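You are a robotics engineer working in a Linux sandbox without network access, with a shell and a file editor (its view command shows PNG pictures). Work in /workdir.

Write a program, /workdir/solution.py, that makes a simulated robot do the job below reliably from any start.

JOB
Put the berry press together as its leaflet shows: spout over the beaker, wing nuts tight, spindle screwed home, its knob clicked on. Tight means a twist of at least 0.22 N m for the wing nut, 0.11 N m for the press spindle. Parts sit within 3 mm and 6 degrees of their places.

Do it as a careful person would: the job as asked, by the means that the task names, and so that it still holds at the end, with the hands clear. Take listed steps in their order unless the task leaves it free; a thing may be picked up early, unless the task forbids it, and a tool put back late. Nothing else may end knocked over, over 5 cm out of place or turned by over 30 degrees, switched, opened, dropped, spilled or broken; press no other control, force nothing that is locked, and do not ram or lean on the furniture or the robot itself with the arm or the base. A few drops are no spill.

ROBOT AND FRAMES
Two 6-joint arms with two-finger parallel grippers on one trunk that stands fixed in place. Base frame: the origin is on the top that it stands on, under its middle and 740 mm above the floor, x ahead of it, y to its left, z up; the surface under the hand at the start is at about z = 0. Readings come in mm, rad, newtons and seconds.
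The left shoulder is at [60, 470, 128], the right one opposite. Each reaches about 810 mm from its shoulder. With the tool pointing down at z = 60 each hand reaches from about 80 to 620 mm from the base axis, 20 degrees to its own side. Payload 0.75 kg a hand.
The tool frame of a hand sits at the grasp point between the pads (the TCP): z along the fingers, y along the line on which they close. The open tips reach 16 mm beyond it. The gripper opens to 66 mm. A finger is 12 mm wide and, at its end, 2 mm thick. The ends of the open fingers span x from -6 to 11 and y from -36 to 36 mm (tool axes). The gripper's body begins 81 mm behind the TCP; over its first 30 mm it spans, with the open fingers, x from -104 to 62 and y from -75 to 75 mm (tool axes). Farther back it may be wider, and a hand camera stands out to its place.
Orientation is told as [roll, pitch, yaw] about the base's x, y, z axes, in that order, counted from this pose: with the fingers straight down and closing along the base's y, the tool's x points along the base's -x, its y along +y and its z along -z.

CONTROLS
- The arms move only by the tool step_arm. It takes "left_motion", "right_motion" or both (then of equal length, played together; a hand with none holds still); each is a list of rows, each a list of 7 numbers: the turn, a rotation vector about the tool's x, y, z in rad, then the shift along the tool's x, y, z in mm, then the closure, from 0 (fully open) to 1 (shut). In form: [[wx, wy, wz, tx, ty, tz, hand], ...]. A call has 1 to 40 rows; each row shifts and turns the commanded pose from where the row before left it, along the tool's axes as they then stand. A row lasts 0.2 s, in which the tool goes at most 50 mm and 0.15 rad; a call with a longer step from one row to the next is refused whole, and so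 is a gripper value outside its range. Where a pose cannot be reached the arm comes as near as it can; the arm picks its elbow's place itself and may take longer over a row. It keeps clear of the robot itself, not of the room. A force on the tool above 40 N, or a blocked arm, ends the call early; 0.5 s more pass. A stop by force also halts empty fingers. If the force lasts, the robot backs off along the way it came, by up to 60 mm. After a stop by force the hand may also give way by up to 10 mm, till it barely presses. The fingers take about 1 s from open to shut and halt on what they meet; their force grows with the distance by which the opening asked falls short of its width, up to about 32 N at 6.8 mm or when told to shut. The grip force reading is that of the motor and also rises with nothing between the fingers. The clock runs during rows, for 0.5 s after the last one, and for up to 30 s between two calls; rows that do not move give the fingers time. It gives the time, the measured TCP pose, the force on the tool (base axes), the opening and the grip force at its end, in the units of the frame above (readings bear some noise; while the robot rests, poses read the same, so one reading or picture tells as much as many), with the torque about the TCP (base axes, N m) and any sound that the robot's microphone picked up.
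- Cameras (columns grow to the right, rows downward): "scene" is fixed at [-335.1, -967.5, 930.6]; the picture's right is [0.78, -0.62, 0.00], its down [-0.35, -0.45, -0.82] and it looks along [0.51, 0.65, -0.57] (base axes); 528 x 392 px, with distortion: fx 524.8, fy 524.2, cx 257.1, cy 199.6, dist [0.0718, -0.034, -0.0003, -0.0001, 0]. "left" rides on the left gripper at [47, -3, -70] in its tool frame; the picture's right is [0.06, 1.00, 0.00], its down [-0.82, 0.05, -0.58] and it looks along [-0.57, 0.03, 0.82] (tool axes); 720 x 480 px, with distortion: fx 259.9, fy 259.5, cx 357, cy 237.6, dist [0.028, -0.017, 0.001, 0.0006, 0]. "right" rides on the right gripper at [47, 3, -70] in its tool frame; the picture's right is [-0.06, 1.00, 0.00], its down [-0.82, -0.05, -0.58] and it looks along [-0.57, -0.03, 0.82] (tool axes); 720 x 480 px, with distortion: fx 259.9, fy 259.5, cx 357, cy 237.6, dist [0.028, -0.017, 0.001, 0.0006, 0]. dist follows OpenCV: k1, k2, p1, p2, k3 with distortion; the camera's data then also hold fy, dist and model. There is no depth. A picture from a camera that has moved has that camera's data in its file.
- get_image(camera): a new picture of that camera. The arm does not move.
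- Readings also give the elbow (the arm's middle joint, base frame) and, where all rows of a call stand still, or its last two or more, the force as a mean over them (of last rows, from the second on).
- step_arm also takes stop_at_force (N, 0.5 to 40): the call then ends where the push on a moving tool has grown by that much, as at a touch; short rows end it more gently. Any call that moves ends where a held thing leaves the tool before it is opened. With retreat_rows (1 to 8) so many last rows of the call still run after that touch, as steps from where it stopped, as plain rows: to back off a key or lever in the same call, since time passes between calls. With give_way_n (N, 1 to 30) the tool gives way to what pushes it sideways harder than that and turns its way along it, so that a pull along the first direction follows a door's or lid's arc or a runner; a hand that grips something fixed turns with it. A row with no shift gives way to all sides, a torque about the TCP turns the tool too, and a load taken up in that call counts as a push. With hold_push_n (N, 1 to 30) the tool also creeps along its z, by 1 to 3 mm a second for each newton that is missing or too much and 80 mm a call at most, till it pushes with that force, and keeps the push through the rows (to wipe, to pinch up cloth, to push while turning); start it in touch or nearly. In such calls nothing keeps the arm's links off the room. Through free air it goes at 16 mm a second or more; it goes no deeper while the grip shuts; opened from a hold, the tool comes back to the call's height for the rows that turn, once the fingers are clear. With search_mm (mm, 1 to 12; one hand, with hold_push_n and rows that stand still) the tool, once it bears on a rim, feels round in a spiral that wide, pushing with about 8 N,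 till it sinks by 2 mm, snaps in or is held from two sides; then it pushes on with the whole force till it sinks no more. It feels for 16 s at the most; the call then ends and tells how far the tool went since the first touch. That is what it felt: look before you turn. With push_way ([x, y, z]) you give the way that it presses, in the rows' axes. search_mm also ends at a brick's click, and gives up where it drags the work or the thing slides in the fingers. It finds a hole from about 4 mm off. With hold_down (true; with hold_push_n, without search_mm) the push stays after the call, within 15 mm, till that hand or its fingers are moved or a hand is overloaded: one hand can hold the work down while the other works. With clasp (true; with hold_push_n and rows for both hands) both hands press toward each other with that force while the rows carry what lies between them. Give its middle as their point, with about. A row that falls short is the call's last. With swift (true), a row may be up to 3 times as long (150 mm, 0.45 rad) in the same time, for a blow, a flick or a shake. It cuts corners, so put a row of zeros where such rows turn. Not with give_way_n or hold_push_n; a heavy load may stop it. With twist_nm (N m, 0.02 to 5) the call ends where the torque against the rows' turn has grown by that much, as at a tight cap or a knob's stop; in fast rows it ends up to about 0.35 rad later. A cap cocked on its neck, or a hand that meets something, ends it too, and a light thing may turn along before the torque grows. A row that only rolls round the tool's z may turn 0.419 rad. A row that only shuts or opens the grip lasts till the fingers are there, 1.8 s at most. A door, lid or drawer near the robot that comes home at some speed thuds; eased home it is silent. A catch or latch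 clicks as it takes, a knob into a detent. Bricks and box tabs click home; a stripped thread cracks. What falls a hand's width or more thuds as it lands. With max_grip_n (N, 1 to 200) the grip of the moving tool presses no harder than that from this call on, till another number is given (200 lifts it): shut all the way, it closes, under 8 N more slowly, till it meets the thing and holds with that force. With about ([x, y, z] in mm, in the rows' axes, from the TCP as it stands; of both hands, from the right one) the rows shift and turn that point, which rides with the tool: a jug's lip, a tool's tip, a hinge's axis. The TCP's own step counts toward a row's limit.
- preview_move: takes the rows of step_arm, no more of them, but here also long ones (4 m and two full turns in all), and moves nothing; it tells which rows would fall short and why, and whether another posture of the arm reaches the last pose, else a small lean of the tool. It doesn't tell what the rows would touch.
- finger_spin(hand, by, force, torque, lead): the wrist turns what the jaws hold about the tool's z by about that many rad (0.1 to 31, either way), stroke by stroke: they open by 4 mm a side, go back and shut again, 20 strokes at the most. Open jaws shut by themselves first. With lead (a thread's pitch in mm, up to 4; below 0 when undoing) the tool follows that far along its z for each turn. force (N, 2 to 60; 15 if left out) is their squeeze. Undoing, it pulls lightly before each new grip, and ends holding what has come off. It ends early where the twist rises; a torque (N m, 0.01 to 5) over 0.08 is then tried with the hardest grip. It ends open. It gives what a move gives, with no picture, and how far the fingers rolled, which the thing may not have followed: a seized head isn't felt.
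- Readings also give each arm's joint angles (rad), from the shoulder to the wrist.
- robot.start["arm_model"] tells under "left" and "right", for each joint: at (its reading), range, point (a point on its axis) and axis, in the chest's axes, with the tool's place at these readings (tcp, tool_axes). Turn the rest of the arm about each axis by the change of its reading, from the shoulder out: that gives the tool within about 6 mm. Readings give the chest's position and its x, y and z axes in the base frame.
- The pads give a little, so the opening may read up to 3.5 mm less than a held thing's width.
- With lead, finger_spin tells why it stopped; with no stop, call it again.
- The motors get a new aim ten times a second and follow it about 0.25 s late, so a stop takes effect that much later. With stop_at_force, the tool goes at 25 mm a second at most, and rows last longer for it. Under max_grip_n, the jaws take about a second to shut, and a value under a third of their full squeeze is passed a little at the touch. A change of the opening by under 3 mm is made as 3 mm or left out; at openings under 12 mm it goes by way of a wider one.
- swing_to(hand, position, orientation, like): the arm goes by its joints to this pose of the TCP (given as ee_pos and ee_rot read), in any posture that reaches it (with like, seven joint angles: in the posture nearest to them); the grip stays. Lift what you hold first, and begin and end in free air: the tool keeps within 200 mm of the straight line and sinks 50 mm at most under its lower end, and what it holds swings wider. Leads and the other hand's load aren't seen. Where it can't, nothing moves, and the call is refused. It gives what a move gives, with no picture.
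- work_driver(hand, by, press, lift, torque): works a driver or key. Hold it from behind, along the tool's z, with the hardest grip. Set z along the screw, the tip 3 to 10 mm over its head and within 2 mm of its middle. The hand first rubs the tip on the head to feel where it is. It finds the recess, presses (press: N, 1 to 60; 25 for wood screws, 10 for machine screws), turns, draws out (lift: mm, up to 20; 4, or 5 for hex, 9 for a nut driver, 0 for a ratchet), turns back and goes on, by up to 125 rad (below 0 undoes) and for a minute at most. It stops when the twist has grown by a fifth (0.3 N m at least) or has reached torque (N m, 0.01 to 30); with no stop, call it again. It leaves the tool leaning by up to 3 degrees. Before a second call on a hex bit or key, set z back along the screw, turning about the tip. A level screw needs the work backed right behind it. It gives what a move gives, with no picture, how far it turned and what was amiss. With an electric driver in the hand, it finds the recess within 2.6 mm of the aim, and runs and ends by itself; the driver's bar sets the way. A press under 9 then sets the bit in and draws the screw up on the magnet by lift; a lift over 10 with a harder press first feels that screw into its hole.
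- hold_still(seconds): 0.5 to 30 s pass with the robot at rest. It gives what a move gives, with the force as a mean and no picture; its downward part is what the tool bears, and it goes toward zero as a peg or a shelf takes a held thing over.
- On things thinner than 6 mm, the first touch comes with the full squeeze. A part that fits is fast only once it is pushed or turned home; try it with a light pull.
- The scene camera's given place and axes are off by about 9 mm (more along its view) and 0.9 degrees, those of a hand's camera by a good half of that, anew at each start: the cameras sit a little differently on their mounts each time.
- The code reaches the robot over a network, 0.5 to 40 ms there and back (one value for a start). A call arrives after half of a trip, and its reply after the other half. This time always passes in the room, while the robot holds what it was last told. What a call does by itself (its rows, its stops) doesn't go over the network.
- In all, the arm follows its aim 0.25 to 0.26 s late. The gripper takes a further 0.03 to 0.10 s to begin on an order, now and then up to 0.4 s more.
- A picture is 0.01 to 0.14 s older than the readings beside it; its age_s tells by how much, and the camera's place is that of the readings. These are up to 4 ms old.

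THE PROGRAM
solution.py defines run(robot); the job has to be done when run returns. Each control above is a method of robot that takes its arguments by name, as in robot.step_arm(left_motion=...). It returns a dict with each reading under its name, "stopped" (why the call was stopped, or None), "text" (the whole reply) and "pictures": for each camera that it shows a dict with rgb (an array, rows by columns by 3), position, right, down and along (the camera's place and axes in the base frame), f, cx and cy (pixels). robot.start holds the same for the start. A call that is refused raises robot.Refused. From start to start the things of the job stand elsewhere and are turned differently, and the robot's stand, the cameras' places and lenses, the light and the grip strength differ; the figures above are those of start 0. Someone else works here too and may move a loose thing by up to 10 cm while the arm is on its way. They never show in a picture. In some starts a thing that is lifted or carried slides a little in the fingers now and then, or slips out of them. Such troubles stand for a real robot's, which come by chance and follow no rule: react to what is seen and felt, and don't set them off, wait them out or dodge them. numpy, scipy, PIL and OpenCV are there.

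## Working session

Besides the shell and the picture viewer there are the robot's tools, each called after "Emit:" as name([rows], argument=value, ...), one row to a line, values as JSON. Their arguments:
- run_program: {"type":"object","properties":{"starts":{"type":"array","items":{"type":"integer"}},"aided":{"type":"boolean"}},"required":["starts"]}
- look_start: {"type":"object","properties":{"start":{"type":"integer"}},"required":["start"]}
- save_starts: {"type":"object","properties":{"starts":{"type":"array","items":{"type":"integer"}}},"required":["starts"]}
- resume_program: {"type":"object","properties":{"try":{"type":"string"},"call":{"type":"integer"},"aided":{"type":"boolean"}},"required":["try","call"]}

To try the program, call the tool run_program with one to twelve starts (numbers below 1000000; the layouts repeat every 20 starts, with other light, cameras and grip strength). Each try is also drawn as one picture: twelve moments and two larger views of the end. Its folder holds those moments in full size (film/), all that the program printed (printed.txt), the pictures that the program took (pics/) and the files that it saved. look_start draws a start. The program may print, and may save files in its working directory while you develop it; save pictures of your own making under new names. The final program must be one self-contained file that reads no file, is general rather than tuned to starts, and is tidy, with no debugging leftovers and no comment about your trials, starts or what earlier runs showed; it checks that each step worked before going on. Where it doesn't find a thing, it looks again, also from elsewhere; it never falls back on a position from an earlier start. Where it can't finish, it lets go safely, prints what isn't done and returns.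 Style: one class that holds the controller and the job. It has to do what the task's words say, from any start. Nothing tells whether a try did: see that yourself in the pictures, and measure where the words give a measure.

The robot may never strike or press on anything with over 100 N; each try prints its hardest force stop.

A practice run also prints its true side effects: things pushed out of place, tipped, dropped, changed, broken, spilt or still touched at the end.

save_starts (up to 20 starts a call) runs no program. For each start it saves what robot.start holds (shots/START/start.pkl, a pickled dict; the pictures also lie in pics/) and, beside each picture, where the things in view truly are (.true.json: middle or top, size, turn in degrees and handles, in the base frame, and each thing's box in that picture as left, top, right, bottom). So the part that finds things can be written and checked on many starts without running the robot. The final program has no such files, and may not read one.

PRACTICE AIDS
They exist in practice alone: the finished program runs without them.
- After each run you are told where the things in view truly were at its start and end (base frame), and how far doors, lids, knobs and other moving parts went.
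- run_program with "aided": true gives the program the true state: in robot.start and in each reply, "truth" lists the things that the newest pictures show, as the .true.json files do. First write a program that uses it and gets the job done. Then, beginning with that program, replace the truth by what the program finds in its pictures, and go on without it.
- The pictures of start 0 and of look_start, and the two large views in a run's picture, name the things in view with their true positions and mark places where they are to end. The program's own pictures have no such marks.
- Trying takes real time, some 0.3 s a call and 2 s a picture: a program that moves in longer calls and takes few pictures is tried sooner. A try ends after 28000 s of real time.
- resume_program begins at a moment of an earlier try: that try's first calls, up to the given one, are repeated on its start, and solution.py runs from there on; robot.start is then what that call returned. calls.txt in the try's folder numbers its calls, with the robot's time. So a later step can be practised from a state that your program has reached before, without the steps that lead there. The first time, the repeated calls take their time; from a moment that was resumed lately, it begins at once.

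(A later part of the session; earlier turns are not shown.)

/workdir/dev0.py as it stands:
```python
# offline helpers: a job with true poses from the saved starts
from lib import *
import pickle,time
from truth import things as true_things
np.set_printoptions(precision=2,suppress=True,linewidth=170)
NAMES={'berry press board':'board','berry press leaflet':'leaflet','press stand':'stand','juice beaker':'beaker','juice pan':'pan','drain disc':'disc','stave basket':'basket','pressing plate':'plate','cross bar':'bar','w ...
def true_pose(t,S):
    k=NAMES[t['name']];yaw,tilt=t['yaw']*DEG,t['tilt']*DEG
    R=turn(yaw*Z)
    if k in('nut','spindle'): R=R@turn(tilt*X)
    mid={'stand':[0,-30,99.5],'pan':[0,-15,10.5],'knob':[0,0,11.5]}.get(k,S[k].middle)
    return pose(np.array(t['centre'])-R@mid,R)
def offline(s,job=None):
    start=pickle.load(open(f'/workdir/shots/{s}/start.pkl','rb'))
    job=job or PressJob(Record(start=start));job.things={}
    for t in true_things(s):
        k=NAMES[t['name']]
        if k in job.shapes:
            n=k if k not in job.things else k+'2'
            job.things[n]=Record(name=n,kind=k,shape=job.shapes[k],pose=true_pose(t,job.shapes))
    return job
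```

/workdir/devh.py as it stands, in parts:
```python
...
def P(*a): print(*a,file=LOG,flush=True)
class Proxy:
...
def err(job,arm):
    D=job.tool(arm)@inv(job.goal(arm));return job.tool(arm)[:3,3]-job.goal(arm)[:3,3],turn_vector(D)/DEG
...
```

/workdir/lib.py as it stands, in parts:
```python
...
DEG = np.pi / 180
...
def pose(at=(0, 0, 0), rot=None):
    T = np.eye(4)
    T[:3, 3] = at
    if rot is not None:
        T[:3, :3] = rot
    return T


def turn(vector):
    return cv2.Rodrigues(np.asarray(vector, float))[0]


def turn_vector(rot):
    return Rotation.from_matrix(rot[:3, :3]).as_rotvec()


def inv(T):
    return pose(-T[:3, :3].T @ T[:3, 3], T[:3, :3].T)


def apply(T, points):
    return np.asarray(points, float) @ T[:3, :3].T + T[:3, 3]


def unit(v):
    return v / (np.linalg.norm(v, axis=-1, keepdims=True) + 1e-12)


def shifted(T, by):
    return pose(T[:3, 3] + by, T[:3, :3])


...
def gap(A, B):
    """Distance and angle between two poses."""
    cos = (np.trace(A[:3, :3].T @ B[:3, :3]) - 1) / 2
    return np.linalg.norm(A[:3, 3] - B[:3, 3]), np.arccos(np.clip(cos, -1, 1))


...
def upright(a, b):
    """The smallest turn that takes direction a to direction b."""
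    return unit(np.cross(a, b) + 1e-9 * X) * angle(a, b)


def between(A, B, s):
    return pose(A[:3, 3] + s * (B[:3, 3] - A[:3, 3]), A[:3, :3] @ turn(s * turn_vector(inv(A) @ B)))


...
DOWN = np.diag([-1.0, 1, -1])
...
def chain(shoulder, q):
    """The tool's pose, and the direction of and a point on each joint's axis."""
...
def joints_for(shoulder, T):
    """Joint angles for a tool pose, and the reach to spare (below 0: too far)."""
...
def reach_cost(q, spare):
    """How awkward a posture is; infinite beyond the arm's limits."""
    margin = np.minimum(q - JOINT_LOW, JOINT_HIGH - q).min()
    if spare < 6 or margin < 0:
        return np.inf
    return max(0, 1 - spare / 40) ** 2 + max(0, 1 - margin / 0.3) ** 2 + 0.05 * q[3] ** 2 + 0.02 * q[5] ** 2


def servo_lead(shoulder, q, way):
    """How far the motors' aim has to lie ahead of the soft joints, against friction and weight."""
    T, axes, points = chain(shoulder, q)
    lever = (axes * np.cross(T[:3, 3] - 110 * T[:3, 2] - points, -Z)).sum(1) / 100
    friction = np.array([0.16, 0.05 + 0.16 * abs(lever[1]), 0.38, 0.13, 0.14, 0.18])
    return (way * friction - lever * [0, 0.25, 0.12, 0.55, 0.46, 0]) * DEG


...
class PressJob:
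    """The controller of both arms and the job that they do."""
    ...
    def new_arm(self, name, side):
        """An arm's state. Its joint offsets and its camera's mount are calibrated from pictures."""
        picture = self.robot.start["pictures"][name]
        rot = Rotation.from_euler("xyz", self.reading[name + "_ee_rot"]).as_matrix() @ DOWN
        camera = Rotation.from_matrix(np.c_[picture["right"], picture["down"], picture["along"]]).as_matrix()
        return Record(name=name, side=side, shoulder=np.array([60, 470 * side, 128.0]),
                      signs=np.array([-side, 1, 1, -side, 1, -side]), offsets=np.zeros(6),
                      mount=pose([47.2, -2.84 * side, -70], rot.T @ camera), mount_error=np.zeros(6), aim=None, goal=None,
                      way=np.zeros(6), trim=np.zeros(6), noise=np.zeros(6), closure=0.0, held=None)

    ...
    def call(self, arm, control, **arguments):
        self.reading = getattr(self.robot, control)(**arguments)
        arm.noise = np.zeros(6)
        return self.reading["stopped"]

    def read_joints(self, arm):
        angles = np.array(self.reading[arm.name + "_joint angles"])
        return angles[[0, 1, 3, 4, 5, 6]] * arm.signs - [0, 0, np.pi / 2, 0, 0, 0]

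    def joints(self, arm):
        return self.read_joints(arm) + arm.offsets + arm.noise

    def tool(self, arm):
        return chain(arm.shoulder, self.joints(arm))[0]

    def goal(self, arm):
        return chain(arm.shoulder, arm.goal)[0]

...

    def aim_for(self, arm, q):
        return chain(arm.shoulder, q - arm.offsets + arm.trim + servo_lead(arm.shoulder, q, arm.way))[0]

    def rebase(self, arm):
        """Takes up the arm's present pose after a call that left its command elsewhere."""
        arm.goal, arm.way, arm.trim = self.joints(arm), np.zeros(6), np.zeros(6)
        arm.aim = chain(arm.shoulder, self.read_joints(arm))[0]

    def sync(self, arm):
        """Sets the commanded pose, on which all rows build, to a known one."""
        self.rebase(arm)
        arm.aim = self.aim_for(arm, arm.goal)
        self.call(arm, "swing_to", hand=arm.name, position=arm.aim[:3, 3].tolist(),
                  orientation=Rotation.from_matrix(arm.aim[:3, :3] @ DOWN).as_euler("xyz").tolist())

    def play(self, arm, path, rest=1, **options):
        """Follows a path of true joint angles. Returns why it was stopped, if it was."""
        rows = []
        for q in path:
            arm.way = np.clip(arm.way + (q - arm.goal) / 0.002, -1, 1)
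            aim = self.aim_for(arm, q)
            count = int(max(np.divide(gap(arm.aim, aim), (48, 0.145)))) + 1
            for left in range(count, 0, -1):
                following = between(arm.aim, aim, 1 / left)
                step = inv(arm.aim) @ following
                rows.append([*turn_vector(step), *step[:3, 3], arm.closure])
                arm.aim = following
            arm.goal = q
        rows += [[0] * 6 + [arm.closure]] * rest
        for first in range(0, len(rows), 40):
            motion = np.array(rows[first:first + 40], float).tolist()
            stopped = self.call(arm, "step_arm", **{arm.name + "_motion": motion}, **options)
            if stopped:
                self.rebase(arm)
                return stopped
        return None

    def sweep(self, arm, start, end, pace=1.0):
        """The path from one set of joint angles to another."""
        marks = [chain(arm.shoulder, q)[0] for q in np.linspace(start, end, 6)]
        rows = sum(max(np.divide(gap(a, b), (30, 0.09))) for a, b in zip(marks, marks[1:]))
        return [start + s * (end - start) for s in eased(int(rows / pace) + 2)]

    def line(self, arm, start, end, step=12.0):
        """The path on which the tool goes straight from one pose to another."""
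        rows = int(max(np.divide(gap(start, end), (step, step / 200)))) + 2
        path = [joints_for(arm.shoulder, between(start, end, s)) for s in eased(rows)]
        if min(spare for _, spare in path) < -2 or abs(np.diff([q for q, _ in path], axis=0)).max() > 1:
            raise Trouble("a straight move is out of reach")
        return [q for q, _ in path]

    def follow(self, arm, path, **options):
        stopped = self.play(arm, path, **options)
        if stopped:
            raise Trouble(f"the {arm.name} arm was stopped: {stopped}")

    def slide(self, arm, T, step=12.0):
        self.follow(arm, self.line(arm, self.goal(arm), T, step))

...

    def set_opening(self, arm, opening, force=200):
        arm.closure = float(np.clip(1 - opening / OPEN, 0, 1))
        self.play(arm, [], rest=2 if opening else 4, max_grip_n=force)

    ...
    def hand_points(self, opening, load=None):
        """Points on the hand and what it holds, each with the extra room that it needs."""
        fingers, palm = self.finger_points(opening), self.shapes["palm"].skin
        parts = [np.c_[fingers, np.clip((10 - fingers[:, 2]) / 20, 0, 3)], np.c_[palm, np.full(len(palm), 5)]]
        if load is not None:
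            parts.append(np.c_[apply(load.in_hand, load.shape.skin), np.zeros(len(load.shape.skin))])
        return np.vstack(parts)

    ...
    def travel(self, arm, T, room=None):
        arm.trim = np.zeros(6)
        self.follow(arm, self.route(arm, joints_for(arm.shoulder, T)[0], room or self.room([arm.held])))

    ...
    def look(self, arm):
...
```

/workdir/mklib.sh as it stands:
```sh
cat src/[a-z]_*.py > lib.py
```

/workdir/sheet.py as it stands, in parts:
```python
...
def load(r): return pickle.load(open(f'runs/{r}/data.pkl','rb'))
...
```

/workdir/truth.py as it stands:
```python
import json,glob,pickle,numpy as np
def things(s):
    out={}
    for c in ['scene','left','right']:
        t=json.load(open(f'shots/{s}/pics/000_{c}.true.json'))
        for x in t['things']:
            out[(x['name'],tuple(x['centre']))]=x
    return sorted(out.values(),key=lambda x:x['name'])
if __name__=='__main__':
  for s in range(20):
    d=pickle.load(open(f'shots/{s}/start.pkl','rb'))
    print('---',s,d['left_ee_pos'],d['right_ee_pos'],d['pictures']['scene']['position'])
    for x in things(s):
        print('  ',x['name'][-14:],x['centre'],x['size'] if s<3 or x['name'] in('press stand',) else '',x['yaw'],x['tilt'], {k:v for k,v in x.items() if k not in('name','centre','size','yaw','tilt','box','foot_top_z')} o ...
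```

```bash
cd /workdir
sed -n 1,40p runs/016_start0/replies.txt | cut -c1-200 | tail -14; cat shots/0/pics/000_right.json | head -c 900; python3 - <<'E'
import pickle
for s in range(20):
    d=pickle.load(open(f'/workdir/shots/{s}/start.pkl','rb'))
    print(s,d['left_ee_pos'],d['left_ee_rot'],d['right_ee_pos'],d['right_ee_rot'],d['chest position'],d['left_width'])
print(d.keys())
E
```

```text
292 step_arm {'right_motion': 12, 'hold_push_n': 8, 'push_way': [0.36131600957141186, 0.024948092788234923, 0.9321096147415394]} 644.1 [368.8, -76.8, 279.9] [-0.088, -0.402, 1.065] F [3.8, 5.0, 10.7] 
293 get_image {'camera': 'right'} None None None F None T None w None None 
294 step_arm {'right_motion': 12, 'hold_push_n': 14, 'push_way': [0.39016417832257483, 0.027167452142040114, 0.9203444156933751]} 647.4 [368.6, -76.9, 279.6] [-0.094, -0.436, 1.078] F [2.4, 3.1, 17.5]
295 get_image {'camera': 'right'} None None None F None T None w None None 
296 step_arm {'right_motion': 12, 'hold_push_n': 20, 'push_way': [0.42392360664765655, 0.031068437061018677, 0.905164917540129]} 650.6 [368.5, -77.1, 279.6] [-0.098, -0.459, 1.08] F [-0.3, 1.1, 23.0] 
297 get_image {'camera': 'right'} None None None F None T None w None None 
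298 step_arm {'right_motion': 12, 'hold_push_n': 26, 'push_way': [0.44407739354898346, 0.03355299407463511, 0.8953599639962513]} 653.9 [368.3, -77.3, 279.5] [-0.101, -0.478, 1.084] F [0.8, 1.5, 31.2] 
299 get_image {'camera': 'right'} None None None F None T None w None None 
300 step_arm {'right_motion': 12, 'hold_push_n': 30, 'push_way': [0.46171949088669506, 0.03377854650955705, 0.8863826044835453]} 657.1 [369.6, -77.4, 279.7] [-0.103, -0.492, 1.082] F [-1.0, 0.6, 33.9]
301 get_image {'camera': 'right'} None None None F None T None w None None 
302 swing_to {'hand': 'right'} 658.2 [368.5, -77.3, 280.1] [-0.101, -0.494, 1.082] F [-1.4, -0.9, -0.2] T [0.1, -0.14, -0.01] w 0.0 22.9 []
303 step_arm {'right_motion': 5} 659.8 [369.4, -77.6, 309.4] [-0.103, -0.497, 1.082] F [-4.6, -5.3, -4.5] T [0.19, -0.07, 0.0] w 0.0 22.7 []
304 step_arm {'right_motion': 2, 'max_grip_n': 200} 661.5 [369.8, -77.4, 310.2] [-0.103, -0.496, 1.079] F [-1.9, -2.4, -2.8] T [0.08, -0.06, -0.01] w 65.6 0.1 []
305 get_image {'camera': 'right'} None None None F None T None w None None 
{"position": [310.3, -396.4, 344.8], "right": [0.0579, 0.9983, -0.0054], "down": [0.8237, -0.0448, 0.5653], "along": [0.564, -0.0372, -0.8249], "f": 259.9, "cx": 357.0, "cy": 237.6, "fy": 259.5, "dist": [0.028, -0.017, 0.001, 0.0006, 0], "model": "radial", "age_s": 0.03}0 [396.4, 470.2, 267.8] [0.003, 0.014, -0.004] [356.0, -400.7, 272.6] [-0.005, 0.012, 0.0] [-0.2, -0.2, 128.0] 65.9
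1 [287.2, 23.8, 242.5] [0.014, 0.007, -0.005] [376.8, -321.1, 265.0] [-0.005, 0.014, 0.002] [0.2, 0.2, 128.0] 66.0
2 [395.0, 470.5, 203.3] [0.0, 0.014, 0.0] [269.3, -321.0, 362.4] [-0.009, 0.009, 0.002] [0.0, -0.1, 128.1] 66.0
3 [286.2, 35.9, 242.4] [0.016, 0.007, -0.003] [311.8, -279.2, 316.8] [-0.009, 0.01, 0.003] [-0.2, 0.1, 128.0] 65.9
4 [396.3, 470.5, 260.3] [0.002, 0.014, -0.002] [324.9, -412.2, 266.3] [-0.003, 0.014, 0.0] [0.0, -0.1, 127.7] 66.0
5 [336.0, 104.7, 242.4] [0.014, 0.012, -0.007] [322.2, -144.0, 243.0] [-0.012, 0.011, 0.005] [-0.1, -0.1, 128.0] 65.9
6 [339.5, 93.4, 242.3] [0.014, 0.01, -0.003] [275.2, -221.9, 301.4] [-0.011, 0.009, 0.006] [-0.1, 0.1, 128.0] 65.9
7 [334.5, 110.6, 242.8] [0.012, 0.009, -0.005] [283.7, -210.3, 302.7] [-0.009, 0.012, 0.006] [-0.1, -0.1, 128.0] 65.9
8 [346.8, 64.4, 242.3] [0.012, 0.009, -0.006] [269.6, -228.7, 319.3] [-0.01, 0.009, 0.004] [0.0, 0.0, 128.0] 66.0
9 [350.0, 49.0, 246.3] [0.005, 0.002, -0.006] [271.0, -227.8, 320.6] [-0.01, 0.007, 0.003] [-0.1, 0.0, 128.1] 66.0
10 [300.4, 470.5, 324.8] [-0.002, 0.012, 0.0] [285.3, -343.3, 338.1] [-0.005, 0.009, 0.0] [-0.1, 0.0, 128.0] 66.0
11 [293.6, 197.8, 296.4] [0.012, 0.009, 0.0] [347.7, -62.5, 241.9] [-0.015, 0.011, 0.005] [0.1, 0.1, 127.9] 66.0
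12 [325.9, 134.0, 242.8] [0.012, 0.008, -0.004] [274.0, -90.9, 279.0] [-0.014, 0.009, 0.003] [0.2, 0.2, 127.9] 66.0
13 [349.3, 51.5, 246.5] [0.005, 0.003, -0.003] [285.6, -208.1, 312.4] [-0.01, 0.009, -0.002] [-0.1, -0.0, 127.9] 66.0
14 [395.4, 470.3, 203.5] [0.002, 0.012, -0.003] [298.5, -396.8, 348.4] [-0.005, 0.011, 0.0] [0.0, 0.1, 128.0] 66.0
15 [325.7, 135.0, 271.8] [0.011, 0.01, -0.003] [304.6, -178.4, 243.7] [-0.012, 0.01, 0.003] [-0.0, 0.1, 128.0] 66.1
16 [341.8, 84.8, 242.4] [0.012, 0.009, -0.003] [351.6, -225.6, 244.2] [-0.009, 0.009, 0.005] [-0.1, 0.0, 128.1] 66.0
17 [344.9, 73.4, 242.7] [0.01, 0.009, -0.007] [320.2, -268.7, 298.8] [-0.009, 0.009, 0.005] [-0.1, 0.1, 128.1] 66.1
18 [286.6, 27.9, 241.6] [0.016, 0.009, -0.005] [360.5, -321.8, 244.2] [-0.009, 0.011, 0.004] [-0.1, 0.2, 128.1] 66.0
19 [300.3, 470.8, 314.7] [0.0, 0.012, 0.002] [324.2, -337.8, 319.3] [-0.004, 0.011, 0.002] [-0.0, 0.0, 128.0] 66.0
dict_keys(['stopped', 'text', 'time_s', 'left_ee_pos', 'left_ee_rot', 'left_ft_force', 'left_wrist_torque', 'left_width', 'left_gripper_force', 'left_joint angles', 'left_elbow', 'right_ee_pos', 'right_ee_rot', 'right_ft_force', 'right_wrist_torque', 'right_width', 'right_gripper_force', 'right_joint angles', 'right_elbow', 'chest position', 'chest axes', 'pictures', 'arm_model'])
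```

```bash
cd /workdir && cat t5.py | head -70; cat sfm.py | head -80
```

```text
from sfm import *
import scipy.sparse as sp
P=setup('004_start0')['pics']+[p for p in setup('006_start0')['pics'] if p['tag'] not in('hand','own')]
for p in P: del p['F']
I,V=matches(P);print(len(P),len(I));n=len(P)
x=pickle.load(open('sfm.pkl','rb'))[2];d=np.zeros((n,6))
sig=np.tile(np.r_[[.05]*6,[.01]*3,[6]*3,[.003]*3,[.01]*3],2);side=np.array([p['cam']=='left' for p in P])
def cam(i,dq,dx=0):
    p=P[i];y=(x[:18] if p['cam']=='right' else x[18:])+dx;y[:6]+=dq;return model(p,y)
for it in range(6):
    Cs=[cam(i,d[i]) for i in range(n)];r=epi(Cs,I,V);w=1/(1+(r/(.5 if it>1 else 1.5))**2)/.5**2
    rows=[];cols=[];vals=[]
    for j in range(18):
        C2=Cs+[cam(i,d[i],1e-5*np.eye(18)[j]) for i in range(n)]
        for k in(0,1):
            I2=I.copy();I2[:,k]+=n;g=(epi(C2,I2,V)-r)/1e-5
            rows.append(np.arange(len(I)));cols.append(6*n+18*side[I[:,k]]+j);vals.append(g)
            if j<6: rows.append(np.arange(len(I)));cols.append(I[:,k]*6+j);vals.append(g)
    J=sp.csr_matrix((np.concatenate(vals),(np.concatenate(rows),np.concatenate(cols))),shape=(len(I),6*n+36))
    pr=1/np.r_[np.full(6*n,.002),sig]**2
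    H=(J.T@sp.diags(w)@J).toarray()+np.diag(pr);st=np.linalg.solve(H,J.T@(w*r)+pr*np.r_[d.ravel(),x]);d-=st[:6*n].reshape(n,6);x=x-st[6*n:];print(np.median(abs(r)))
for y in(x[:18],x[18:]): print(np.degrees(y[:6]),np.degrees(y[6:9]),y[9:12],np.degrees(y[12:]))
print(np.degrees(d.std(0)),np.bincount(I.ravel())[90:])
Cs=[cam(i,d[i]) for i in range(n)];pickle.dump((Cs,x,d),open('cams46.pkl','wb'))
from ed0 import *
def rays(p,u):
    K=np.array([[p['f'],0,p['cx']],[0,p['fy'],p['cy']],[0,0,1]]);x=cv2.undistortPoints(u.reshape(-1,1,2).astype(float),K,p['dist']).reshape(-1,2)
    v=np.c_[x,np.ones(len(x))];return v/np.linalg.norm(v,axis=1,keepdims=True)
def matches(P):
    sift=cv2.SIFT_create(2500,contrastThreshold=.015,enable_precise_upscale=True)
    for p in P:
        k,d=sift.detectAndCompute(cv2.cvtColor(p['rgb'],cv2.COLOR_RGB2GRAY),(~cv2.dilate(p['mask'].astype(np.uint8),np.ones((9,9))).astype(bool)).astype(np.uint8))
        p['v']=rays(p,np.array([a.pt for a in k]));d=np.sqrt(d/d.sum(1,keepdims=True));p['d']=d
    I=[];V=[]
    for i,a in enumerate(P):
        for j,b in enumerate(P[:i]):
            if a["C"][:3,2]@b["C"][:3,2]<.6 or np.linalg.norm(a["C"][:3,3]-b["C"][:3,3])>350: continue
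            S=a['d']@b['d'].T;k=S.argmax(1);s1=S.max(1);mut=S.argmax(0)[k]==np.arange(len(k));S[np.arange(len(k)),k]=0;s2=S.max(1)
            ok=mut&((1-s1)<.55*(1-s2))
            va,vb=a['v'][ok],b['v'][k[ok]]
            if len(va)<12: continue
            E,m=cv2.findEssentialMat(va[:,:2]/va[:,2:],vb[:,:2]/vb[:,2:],np.eye(3),cv2.RANSAC,.999,1.2/260)
            if m is None or m.sum()<12: continue
            m=np.nonzero(m.ravel())[0][:60]
            I+=[(i,j)]*len(m);V.append(np.c_[va[m],vb[m]])
    return np.array(I),np.vstack(V)
def epi(Cs,I,V):
    Cs=np.array(Cs);a=np.einsum('nij,nj->ni',Cs[I[:,0],:3,:3],V[:,:3]);b=np.einsum('nij,nj->ni',Cs[I[:,1],:3,:3],V[:,3:]);t=Cs[I[:,0],:3,3]-Cs[I[:,1],:3,3]
    ta,tb=np.cross(t,a),np.cross(t,b);return 260*(ta*b).sum(1)/np.sqrt((ta**2).sum(1)+(tb**2).sum(1))
if __name__=='__main__':
    D=setup('004_start0');P=D['pics'];I,V=matches(P);print(len(I))
    sig=np.tile(np.r_[[.05]*6,[.01]*3,[6]*3,[.01]*3,[.03]*3],2)
    def cams(x): return [model(p,x[:18] if p['cam']=='right' else x[18:]) for p in P]
    x=np.zeros(36)
    for fs in(10,3,1):
        s=least_squares(lambda x:np.r_[x/sig*fs,epi(cams(x),I,V)],x,loss='cauchy',f_scale=fs,x_scale=sig,max_nfev=15);x=s.x
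        print(np.median(abs(s.fun)))
    for y in(x[:18],x[18:]): print(np.degrees(y[:6]),np.degrees(y[6:9]),y[9:12],np.degrees(y[12:]))
    pickle.dump((I,V,x,cams(x)),open('sfm.pkl','wb'))
```

```bash
cd /workdir && cat > t13.py <<'E'
from dev0 import *
SIGHT=np.array([-np.sin(10*DEG),0,np.cos(10*DEG)])
def looking(eye,target,heading):
    way=unit(np.subtract(target,eye)*1.);R=turn(heading*Z)@DOWN
    R=turn(upright(R@SIGHT,way))@R
    return pose(eye-R@[47,0,-70],R)
V=[((230,-430,400),(230,-380,0),0),((340,-420,400),(450,-360,0),10),((380,-420,370),(330,-420,0),-80),((180,-430,340),(560,-330,60),0),
   ((140,-420,350),(380,-50,40),55),((230,-220,390),(220,-120,0),0),((330,-210,390),(440,-100,0),0),((300,-170,380),(330,20,0),85),
   ((400,-250,400),(300,-230,0),140),((300,-330,370),(330,-270,0),80),((250,-200,420),(350,-350,0),-45),((200,-300,520),(330,-200,0),25)]
job=offline(0)
for arm in job.arms:
    prev=joints_for(arm.shoulder,pose([250,480*arm.side,290],DOWN))[0]
    for e,t,h in V:
        m=np.array([1,-arm.side,1]);T=looking(e*m,t*m,-arm.side*h*DEG);q,sp=joints_for(arm.shoulder,T)
        pts=np.vstack([apply(chain(arm.shoulder,x)[0],job.hand_points(66)[:,:3]) for x in job.sweep(arm,prev,q)]);prev=q
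        low=pts[pts[:,2]<300]
        print(arm.name,T[:3,3].round(),(q/DEG).round(),'spare %.0f cost %.2f'%(sp,reach_cost(q,sp)),'minz %.0f'%pts[:,2].min(),'maxx %.0f'%pts[:,0].max(),'minr %.0f'%np.hypot(*pts[:,:2].T).min())
E
python3 t13.py
```

```text
left [264. 420. 324.] [ -6. -20.   3.  -9. 116.  -8.] spare 147 cost 0.44 minz 280 maxx 388 minr 437
left [392. 403. 336.] [ -8.  -5. -15.  -6. 104.   1.] spare 91 cost 0.00 minz 307 maxx 490 minr 441
left [375. 454. 293.] [  3.  -1. -10. -10. 111. -81.] spare 106 cost 0.16 minz 275 maxx 493 minr 489
left [261. 417. 322.] [ -8. -55.  32.  -8.  68.  -6.] spare 263 cost 0.00 minz 276 maxx 475 minr 399
left [186. 351. 334.] [  0. -57.  30. -37.  89.  47.] spare 255 cost 0.03 minz 300 maxx 286 minr 347
left [262. 200. 315.] [-43.  -4. -10. -19. 102. -44.] spare 106 cost 0.02 minz 293 maxx 389 minr 292
left [383. 190. 328.] [-37.   8. -27.  -9.  96. -36.] spare 60 cost 0.01 minz 294 maxx 480 minr 297
left [308. 105. 327.] [-52.   9. -29.  -7.  95.  31.] spare 56 cost 0.01 minz 304 maxx 480 minr 242
left [356. 225. 333.] [-39.  16. -42.  -1. 123. 101.] spare 32 cost inf minz 308 maxx 431 minr 243
left [312. 285. 300.] [-38.  -9.  -4.   2. 101.  42.] spare 124 cost 0.01 minz 284 maxx 430 minr 318
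left [289. 247. 362.] [-52.   1. -27.  14. 121. -91.] spare 60 cost 0.94 minz 284 maxx 404 minr 294
left [248. 272. 457.] [-46.  -3. -46.  -1. 130. -21.] spare 25 cost inf minz 345 maxx 375 minr 289
right [ 264. -420.  324.] [  6. -20.   3.   9. 116.   8.] spare 147 cost 0.44 minz 280 maxx 388 minr 437
right [ 392. -403.  336.] [  8.  -5. -15.   6. 104.  -1.] spare 91 cost 0.00 minz 307 maxx 490 minr 441
right [ 375. -454.  293.] [ -3.  -1. -10.  10. 111.  81.] spare 106 cost 0.16 minz 275 maxx 493 minr 489
right [ 261. -417.  322.] [  8. -55.  32.   8.  68.   6.] spare 263 cost 0.00 minz 276 maxx 475 minr 399
right [ 186. -351.  334.] [ -0. -57.  30.  37.  89. -47.] spare 255 cost 0.03 minz 300 maxx 286 minr 348
right [ 262. -200.  315.] [ 43.  -4. -10.  19. 102.  44.] spare 106 cost 0.02 minz 293 maxx 389 minr 292
right [ 383. -190.  328.] [ 37.   8. -27.   9.  96.  36.] spare 60 cost 0.01 minz 294 maxx 480 minr 297
right [ 308. -105.  327.] [ 52.   9. -29.   7.  95. -31.] spare 56 cost 0.01 minz 304 maxx 480 minr 242
right [ 356. -225.  333.] [  39.   16.  -42.    1.  123. -101.] spare 32 cost inf minz 308 maxx 433 minr 243
right [ 312. -285.  300.] [ 38.  -9.  -4.  -2. 101. -42.] spare 124 cost 0.01 minz 284 maxx 433 minr 318
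right [ 289. -247.  362.] [ 52.   1. -27. -14. 121.  91.] spare 60 cost 0.94 minz 284 maxx 404 minr 294
right [ 248. -272.  457.] [ 46.  -3. -46.   1. 130.  21.] spare 25 cost inf minz 345 maxx 375 minr 289
```

```bash
cd /workdir && python3 - <<'E'
import re
s=open('src/f_control.py').read()
old=s[s.index("    def aim_for"):s.index("    def sweep")]
new='''    def aim_for(self, arm, q):
        learned = (arm.lead[0] * (1 - arm.way) + arm.lead[1] * (1 + arm.way)) / 2
        return chain(arm.shoulder, q - arm.offsets + learned + servo_lead(arm.shoulder, q, arm.way))[0]

    def rebase(self, arm):
        """Takes up the arm's present pose after a stop, which sets its command to that pose."""
        arm.goal, arm.way = self.joints(arm), np.zeros(6)
        arm.aim = chain(arm.shoulder, self.read_joints(arm))[0]

    def sync(self, arm):
        """Sets the commanded pose, on which all rows build, to the pose that the arm has."""
        self.rebase(arm)
        arm.aim = self.aim_for(arm, arm.goal)
        try:
            self.call(arm, "swing_to", hand=arm.name, position=arm.aim[:3, 3].tolist(),
                      orientation=Rotation.from_matrix(arm.aim[:3, :3] @ DOWN).as_euler("xyz").tolist(),
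                      like=list(self.reading[arm.name + "_joint angles"]))
        except self.robot.Refused:
            self.rebase(arm)

    def play(self, arm, path, rest=1, **options):
        """Follows a path of true joint angles. Returns why it was stopped, if it was."""
        rows = []
        for q in path:
            arm.way = np.clip(arm.way + (q - arm.goal) / 0.0008, -1, 1)
            aim = self.aim_for(arm, q)
            count = int(max(np.divide(gap(arm.aim, aim), (48, 0.145)))) + 1
            for left in range(count, 0, -1):
                following = between(arm.aim, aim, 1 / left)
                step = inv(arm.aim) @ following
                rows.append([*turn_vector(step), *step[:3, 3], arm.closure])
                arm.aim = following
            arm.goal = q
        rows += [[0] * 6 + [arm.closure]] * rest
        for first in range(0, len(rows), 40):
            motion = np.array(rows[first:first + 40], float).tolist()
            stopped = self.call(arm, "step_arm", **{arm.name + "_motion": motion}, **options)
            if stopped:
                self.rebase(arm)
                return stopped
        if max(np.divide(gap(self.tool(arm), self.goal(arm)), (25, 7 * DEG))) > 1:
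            self.sync(arm)
            return "it fell short of its aim"
        return None

'''
s=s.replace(old,new)
old=s[s.index("    def slide"):s.index("    def set_opening")]
new='''    def slide(self, arm, T, step=12.0, free=True):
        """Moves the tool straight to a pose. Free moves teach how far each motor has to lead its joint."""
        start = arm.goal = self.joints(arm)
        self.follow(arm, self.line(arm, self.goal(arm), T, step))
        if free:
            miss, moved = arm.goal - self.joints(arm), self.joints(arm) - start
            telling = (abs(arm.way) == 1) & ((moved * arm.way > 0.1 * DEG) | (miss * arm.way > 0))
            arm.lead = np.clip(arm.lead + telling * miss * (0.5 + 0.25 * np.outer((-1, 1), arm.way)), -1.5 * DEG, 1.5 * DEG)

    def settle(self, arm, within=1.0, point=(0, 0, 0), tries=4):
        T = self.goal(arm)
        for _ in range(tries):
            if np.linalg.norm(apply(self.tool(arm), point) - apply(T, point)) < within:
                break
            self.slide(arm, T)

'''
s=s.replace(old,new).replace("trim=np.zeros(6)","lead=np.zeros((2, 6))")
open('src/f_control.py','w').write(s)
s=open('src/g_plan.py').read().replace("arm.trim = np.zeros(6)","arm.lead = np.zeros((2, 6))")
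open('src/g_plan.py','w').write(s)
E
cat > exp10.py <<'E'
SURVEY=np.array([(6,-20,3,9,114,8),(8,-5,-15,6,104,-1),(-3,-1,-10,10,111,81),(8,-55,32,8,68,6),(0,-57,30,37,89,-47),(43,-4,-10,19,102,44),(37,8,-27,9,96,36),(52,9,-29,7,95,-31),(39,14,-37,1,115,-101),(38,-9,-4,-2,101,-42),(52,1,-24,-14,115,91),(40,-12,-32,1,115,21)])*DEG
def run(robot):
    robot=Proxy(robot);job=PressJob(robot);data=[];truth={}
    for arm in job.arms:
        job.sync(arm);T=job.goal(arm)
        job.slide(arm,shifted(T,50*Z+40*unit((arm.shoulder-T[:3,3])*[1,1,0])),free=False)
        job.follow(arm,job.sweep(arm,arm.goal,SURVEY[0]*[-arm.side,1,1,-arm.side,1,-arm.side]))
    for arm in job.arms:
        for q in SURVEY:
            q=q*[-arm.side,1,1,-arm.side,1,-arm.side]
            s=job.play(arm,job.sweep(arm,arm.goal,q,1.3),rest=2);v=job.look(arm);P(s,*err(job,arm))
            data.append(dict(arm=arm.name,rgb=cv2.imencode('.png',v.rgb)[1],K=v.K,dist=v.dist,read=v.read,opening=v.opening))
            for t in robot.truth: truth[t['name'],tuple(t['centre'])]=t
        job.follow(arm,job.sweep(arm,arm.goal,SURVEY[0]*[-arm.side,1,1,-arm.side,1,-arm.side],1.3))
    start=dict(robot.start);start['pictures']={k:{a:b for a,b in p.items() if a!='rgb'} for k,p in start['pictures'].items()}
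    pickle.dump((start,data,list(truth.values())),open('survey.pkl','wb'))
    if abs(start['left_ee_pos'][0]-396.4)>.5 or abs(start['right_ee_pos'][0]-356)>.5: return
    rng=np.random.default_rng(1)
    for T0 in (pose([370,-90,290],turn(-15*DEG*Y)@DOWN),pose([230,-300,140],DOWN)):
        job.follow(arm,job.sweep(arm,arm.goal,joints_for(arm.shoulder,T0)[0]));arm.lead*=0;P('new',*err(job,arm))
        for k in range(30):
            T=shifted(T0,rng.normal(0,1.5,3)-(k%5)*4*Z);q0=job.joints(arm);job.slide(arm,T,4)
            P(k,err(job,arm)[0],'want',(arm.goal-q0)/DEG,'miss',(arm.goal-job.joints(arm))/DEG,'c-q',(joints_for(arm.shoulder,arm.aim)[0]-job.joints(arm))/DEG)
E
sh mklib.sh; cat lib.py devh.py exp10.py > solution.py
```

```text
(no output)
```

Emit:
run_program(starts=[0,1], aided=true)

```text
start 0: the program ran to its end; ended at 197 s after 118 calls; force stops 0; side effects: none; picture: runs/017_start0/film.png
truly, at the start (base frame, mm): press stand middle [342.0, -73.0, 109.0], turned -90.0 degrees; juice beaker middle [240.0, 273.0, 30.0], turned 68.0 degrees; juice pan middle [407.0, 122.0, 20.0], turned -90.0 degrees; drain disc middle [256.0, 135.0, 21.0], turned -25.0 degrees; stave basket middle [422.0, -258.0, 44.0], turned -90.0 degrees; pressing plate middle [479.0, -420.0, 40.0], turned 85.0 degrees; cross bar middle [325.0, -308.0, 20.0], turned -90.0 degrees; wing nut middle [505.0, -19.0, 11.0], turned -161.0 degrees; wing nut middle [205.0, -89.0, 17.0], turned 126.0 degrees; press spindle middle [349.0, 249.0, 21.0], turned -83.0 degrees; spindle knob middle [232.0, -306.0, 21.0], turned -122.0 degrees; spindle block middle [441.0, 239.0, 24.0], turned -90.0 degrees; berry press leaflet middle [614.0, 246.0, 133.0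], turned -88.0 degrees; berry press board middle [347.0, -73.0, 5.0], turned -90.0 degrees
truly, at the end (base frame, mm): press stand middle [342.0, -73.0, 109.0], turned -90.0 degrees; juice beaker middle [240.0, 273.0, 30.0], turned 68.0 degrees; juice pan middle [407.0, 122.0, 20.0], turned -90.0 degrees; drain disc middle [256.0, 135.0, 21.0], turned -25.0 degrees; stave basket middle [422.0, -258.0, 44.0], turned -90.0 degrees; pressing plate middle [479.0, -420.0, 40.0], turned 85.0 degrees; cross bar middle [325.0, -308.0, 20.0], turned -90.0 degrees; wing nut middle [505.0, -19.0, 11.0], turned -161.0 degrees; wing nut middle [205.0, -89.0, 17.0], turned 126.0 degrees; press spindle middle [349.0, 249.0, 21.0], turned -83.0 degrees; spindle knob middle [232.0, -306.0, 21.0], turned -122.0 degrees; berry press board middle [347.0, -73.0, 5.0], turned -90.0 degrees; spindle block middle [441.0, 239.0, 24.0], turned -90.0 degrees; berry press leaflet middle [614.0, 246.0, 133.0], turned -88.0 degrees

start 1: the program ran to its end; ended at 112 s after 56 calls; force stops 0; side effects: none; picture: runs/017_start1/film.png
truly, at the start (base frame, mm): press stand middle [327.0, -14.0, 109.0], turned -88.0 degrees; juice beaker middle [259.0, 326.0, 30.0], turned 7.0 degrees; juice pan middle [385.0, 183.0, 20.0], turned -88.0 degrees; drain disc middle [209.0, 161.0, 21.0], turned 77.0 degrees; stave basket middle [414.0, -196.0, 44.0], turned -88.0 degrees; pressing plate middle [454.0, -325.0, 40.0], turned -111.0 degrees; cross bar middle [319.0, -250.0, 20.0], turned -88.0 degrees; wing nut middle [200.0, -145.0, 17.0], turned 97.0 degrees; wing nut middle [204.0, -239.0, 17.0], turned 118.0 degrees; press spindle middle [415.0, 301.0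, 58.0], turned -88.0 degrees; spindle knob middle [238.0, -346.0, 21.0], turned -105.0 degrees; berry press board middle [332.0, -14.0, 5.0], turned -88.0 degrees; spindle block middle [415.0, 301.0, 24.0], turned -88.0 degrees; berry press leaflet middle [610.0, 280.0, 133.0], turned -90.0 degrees
truly, at the end (base frame, mm): press stand middle [327.0, -14.0, 109.0], turned -88.0 degrees; juice beaker middle [259.0, 326.0, 30.0], turned 7.0 degrees; juice pan middle [385.0, 183.0, 20.0], turned -88.0 degrees; drain disc middle [209.0, 161.0, 21.0], turned 77.0 degrees; stave basket middle [414.0, -196.0, 44.0], turned -88.0 degrees; pressing plate middle [454.0, -325.0, 40.0], turned -111.0 degrees; cross bar middle [319.0, -250.0, 20.0], turned -88.0 degrees; wing nut middle [200.0, -145.0, 17.0], turned 97.0 degrees; wing nut middle [204.0, -239.0, 17.0], turned 118.0 degrees; press spindle middle [415.0, 301.0, 58.0], turned -88.0 degrees; spindle knob middle [238.0, -346.0, 21.0], turned -105.0 degrees; spindle block middle [415.0, 301.0, 24.0], turned -88.0 degrees; berry press leaflet middle [610.0, 280.0, 133.0], turned -90.0 degrees
```

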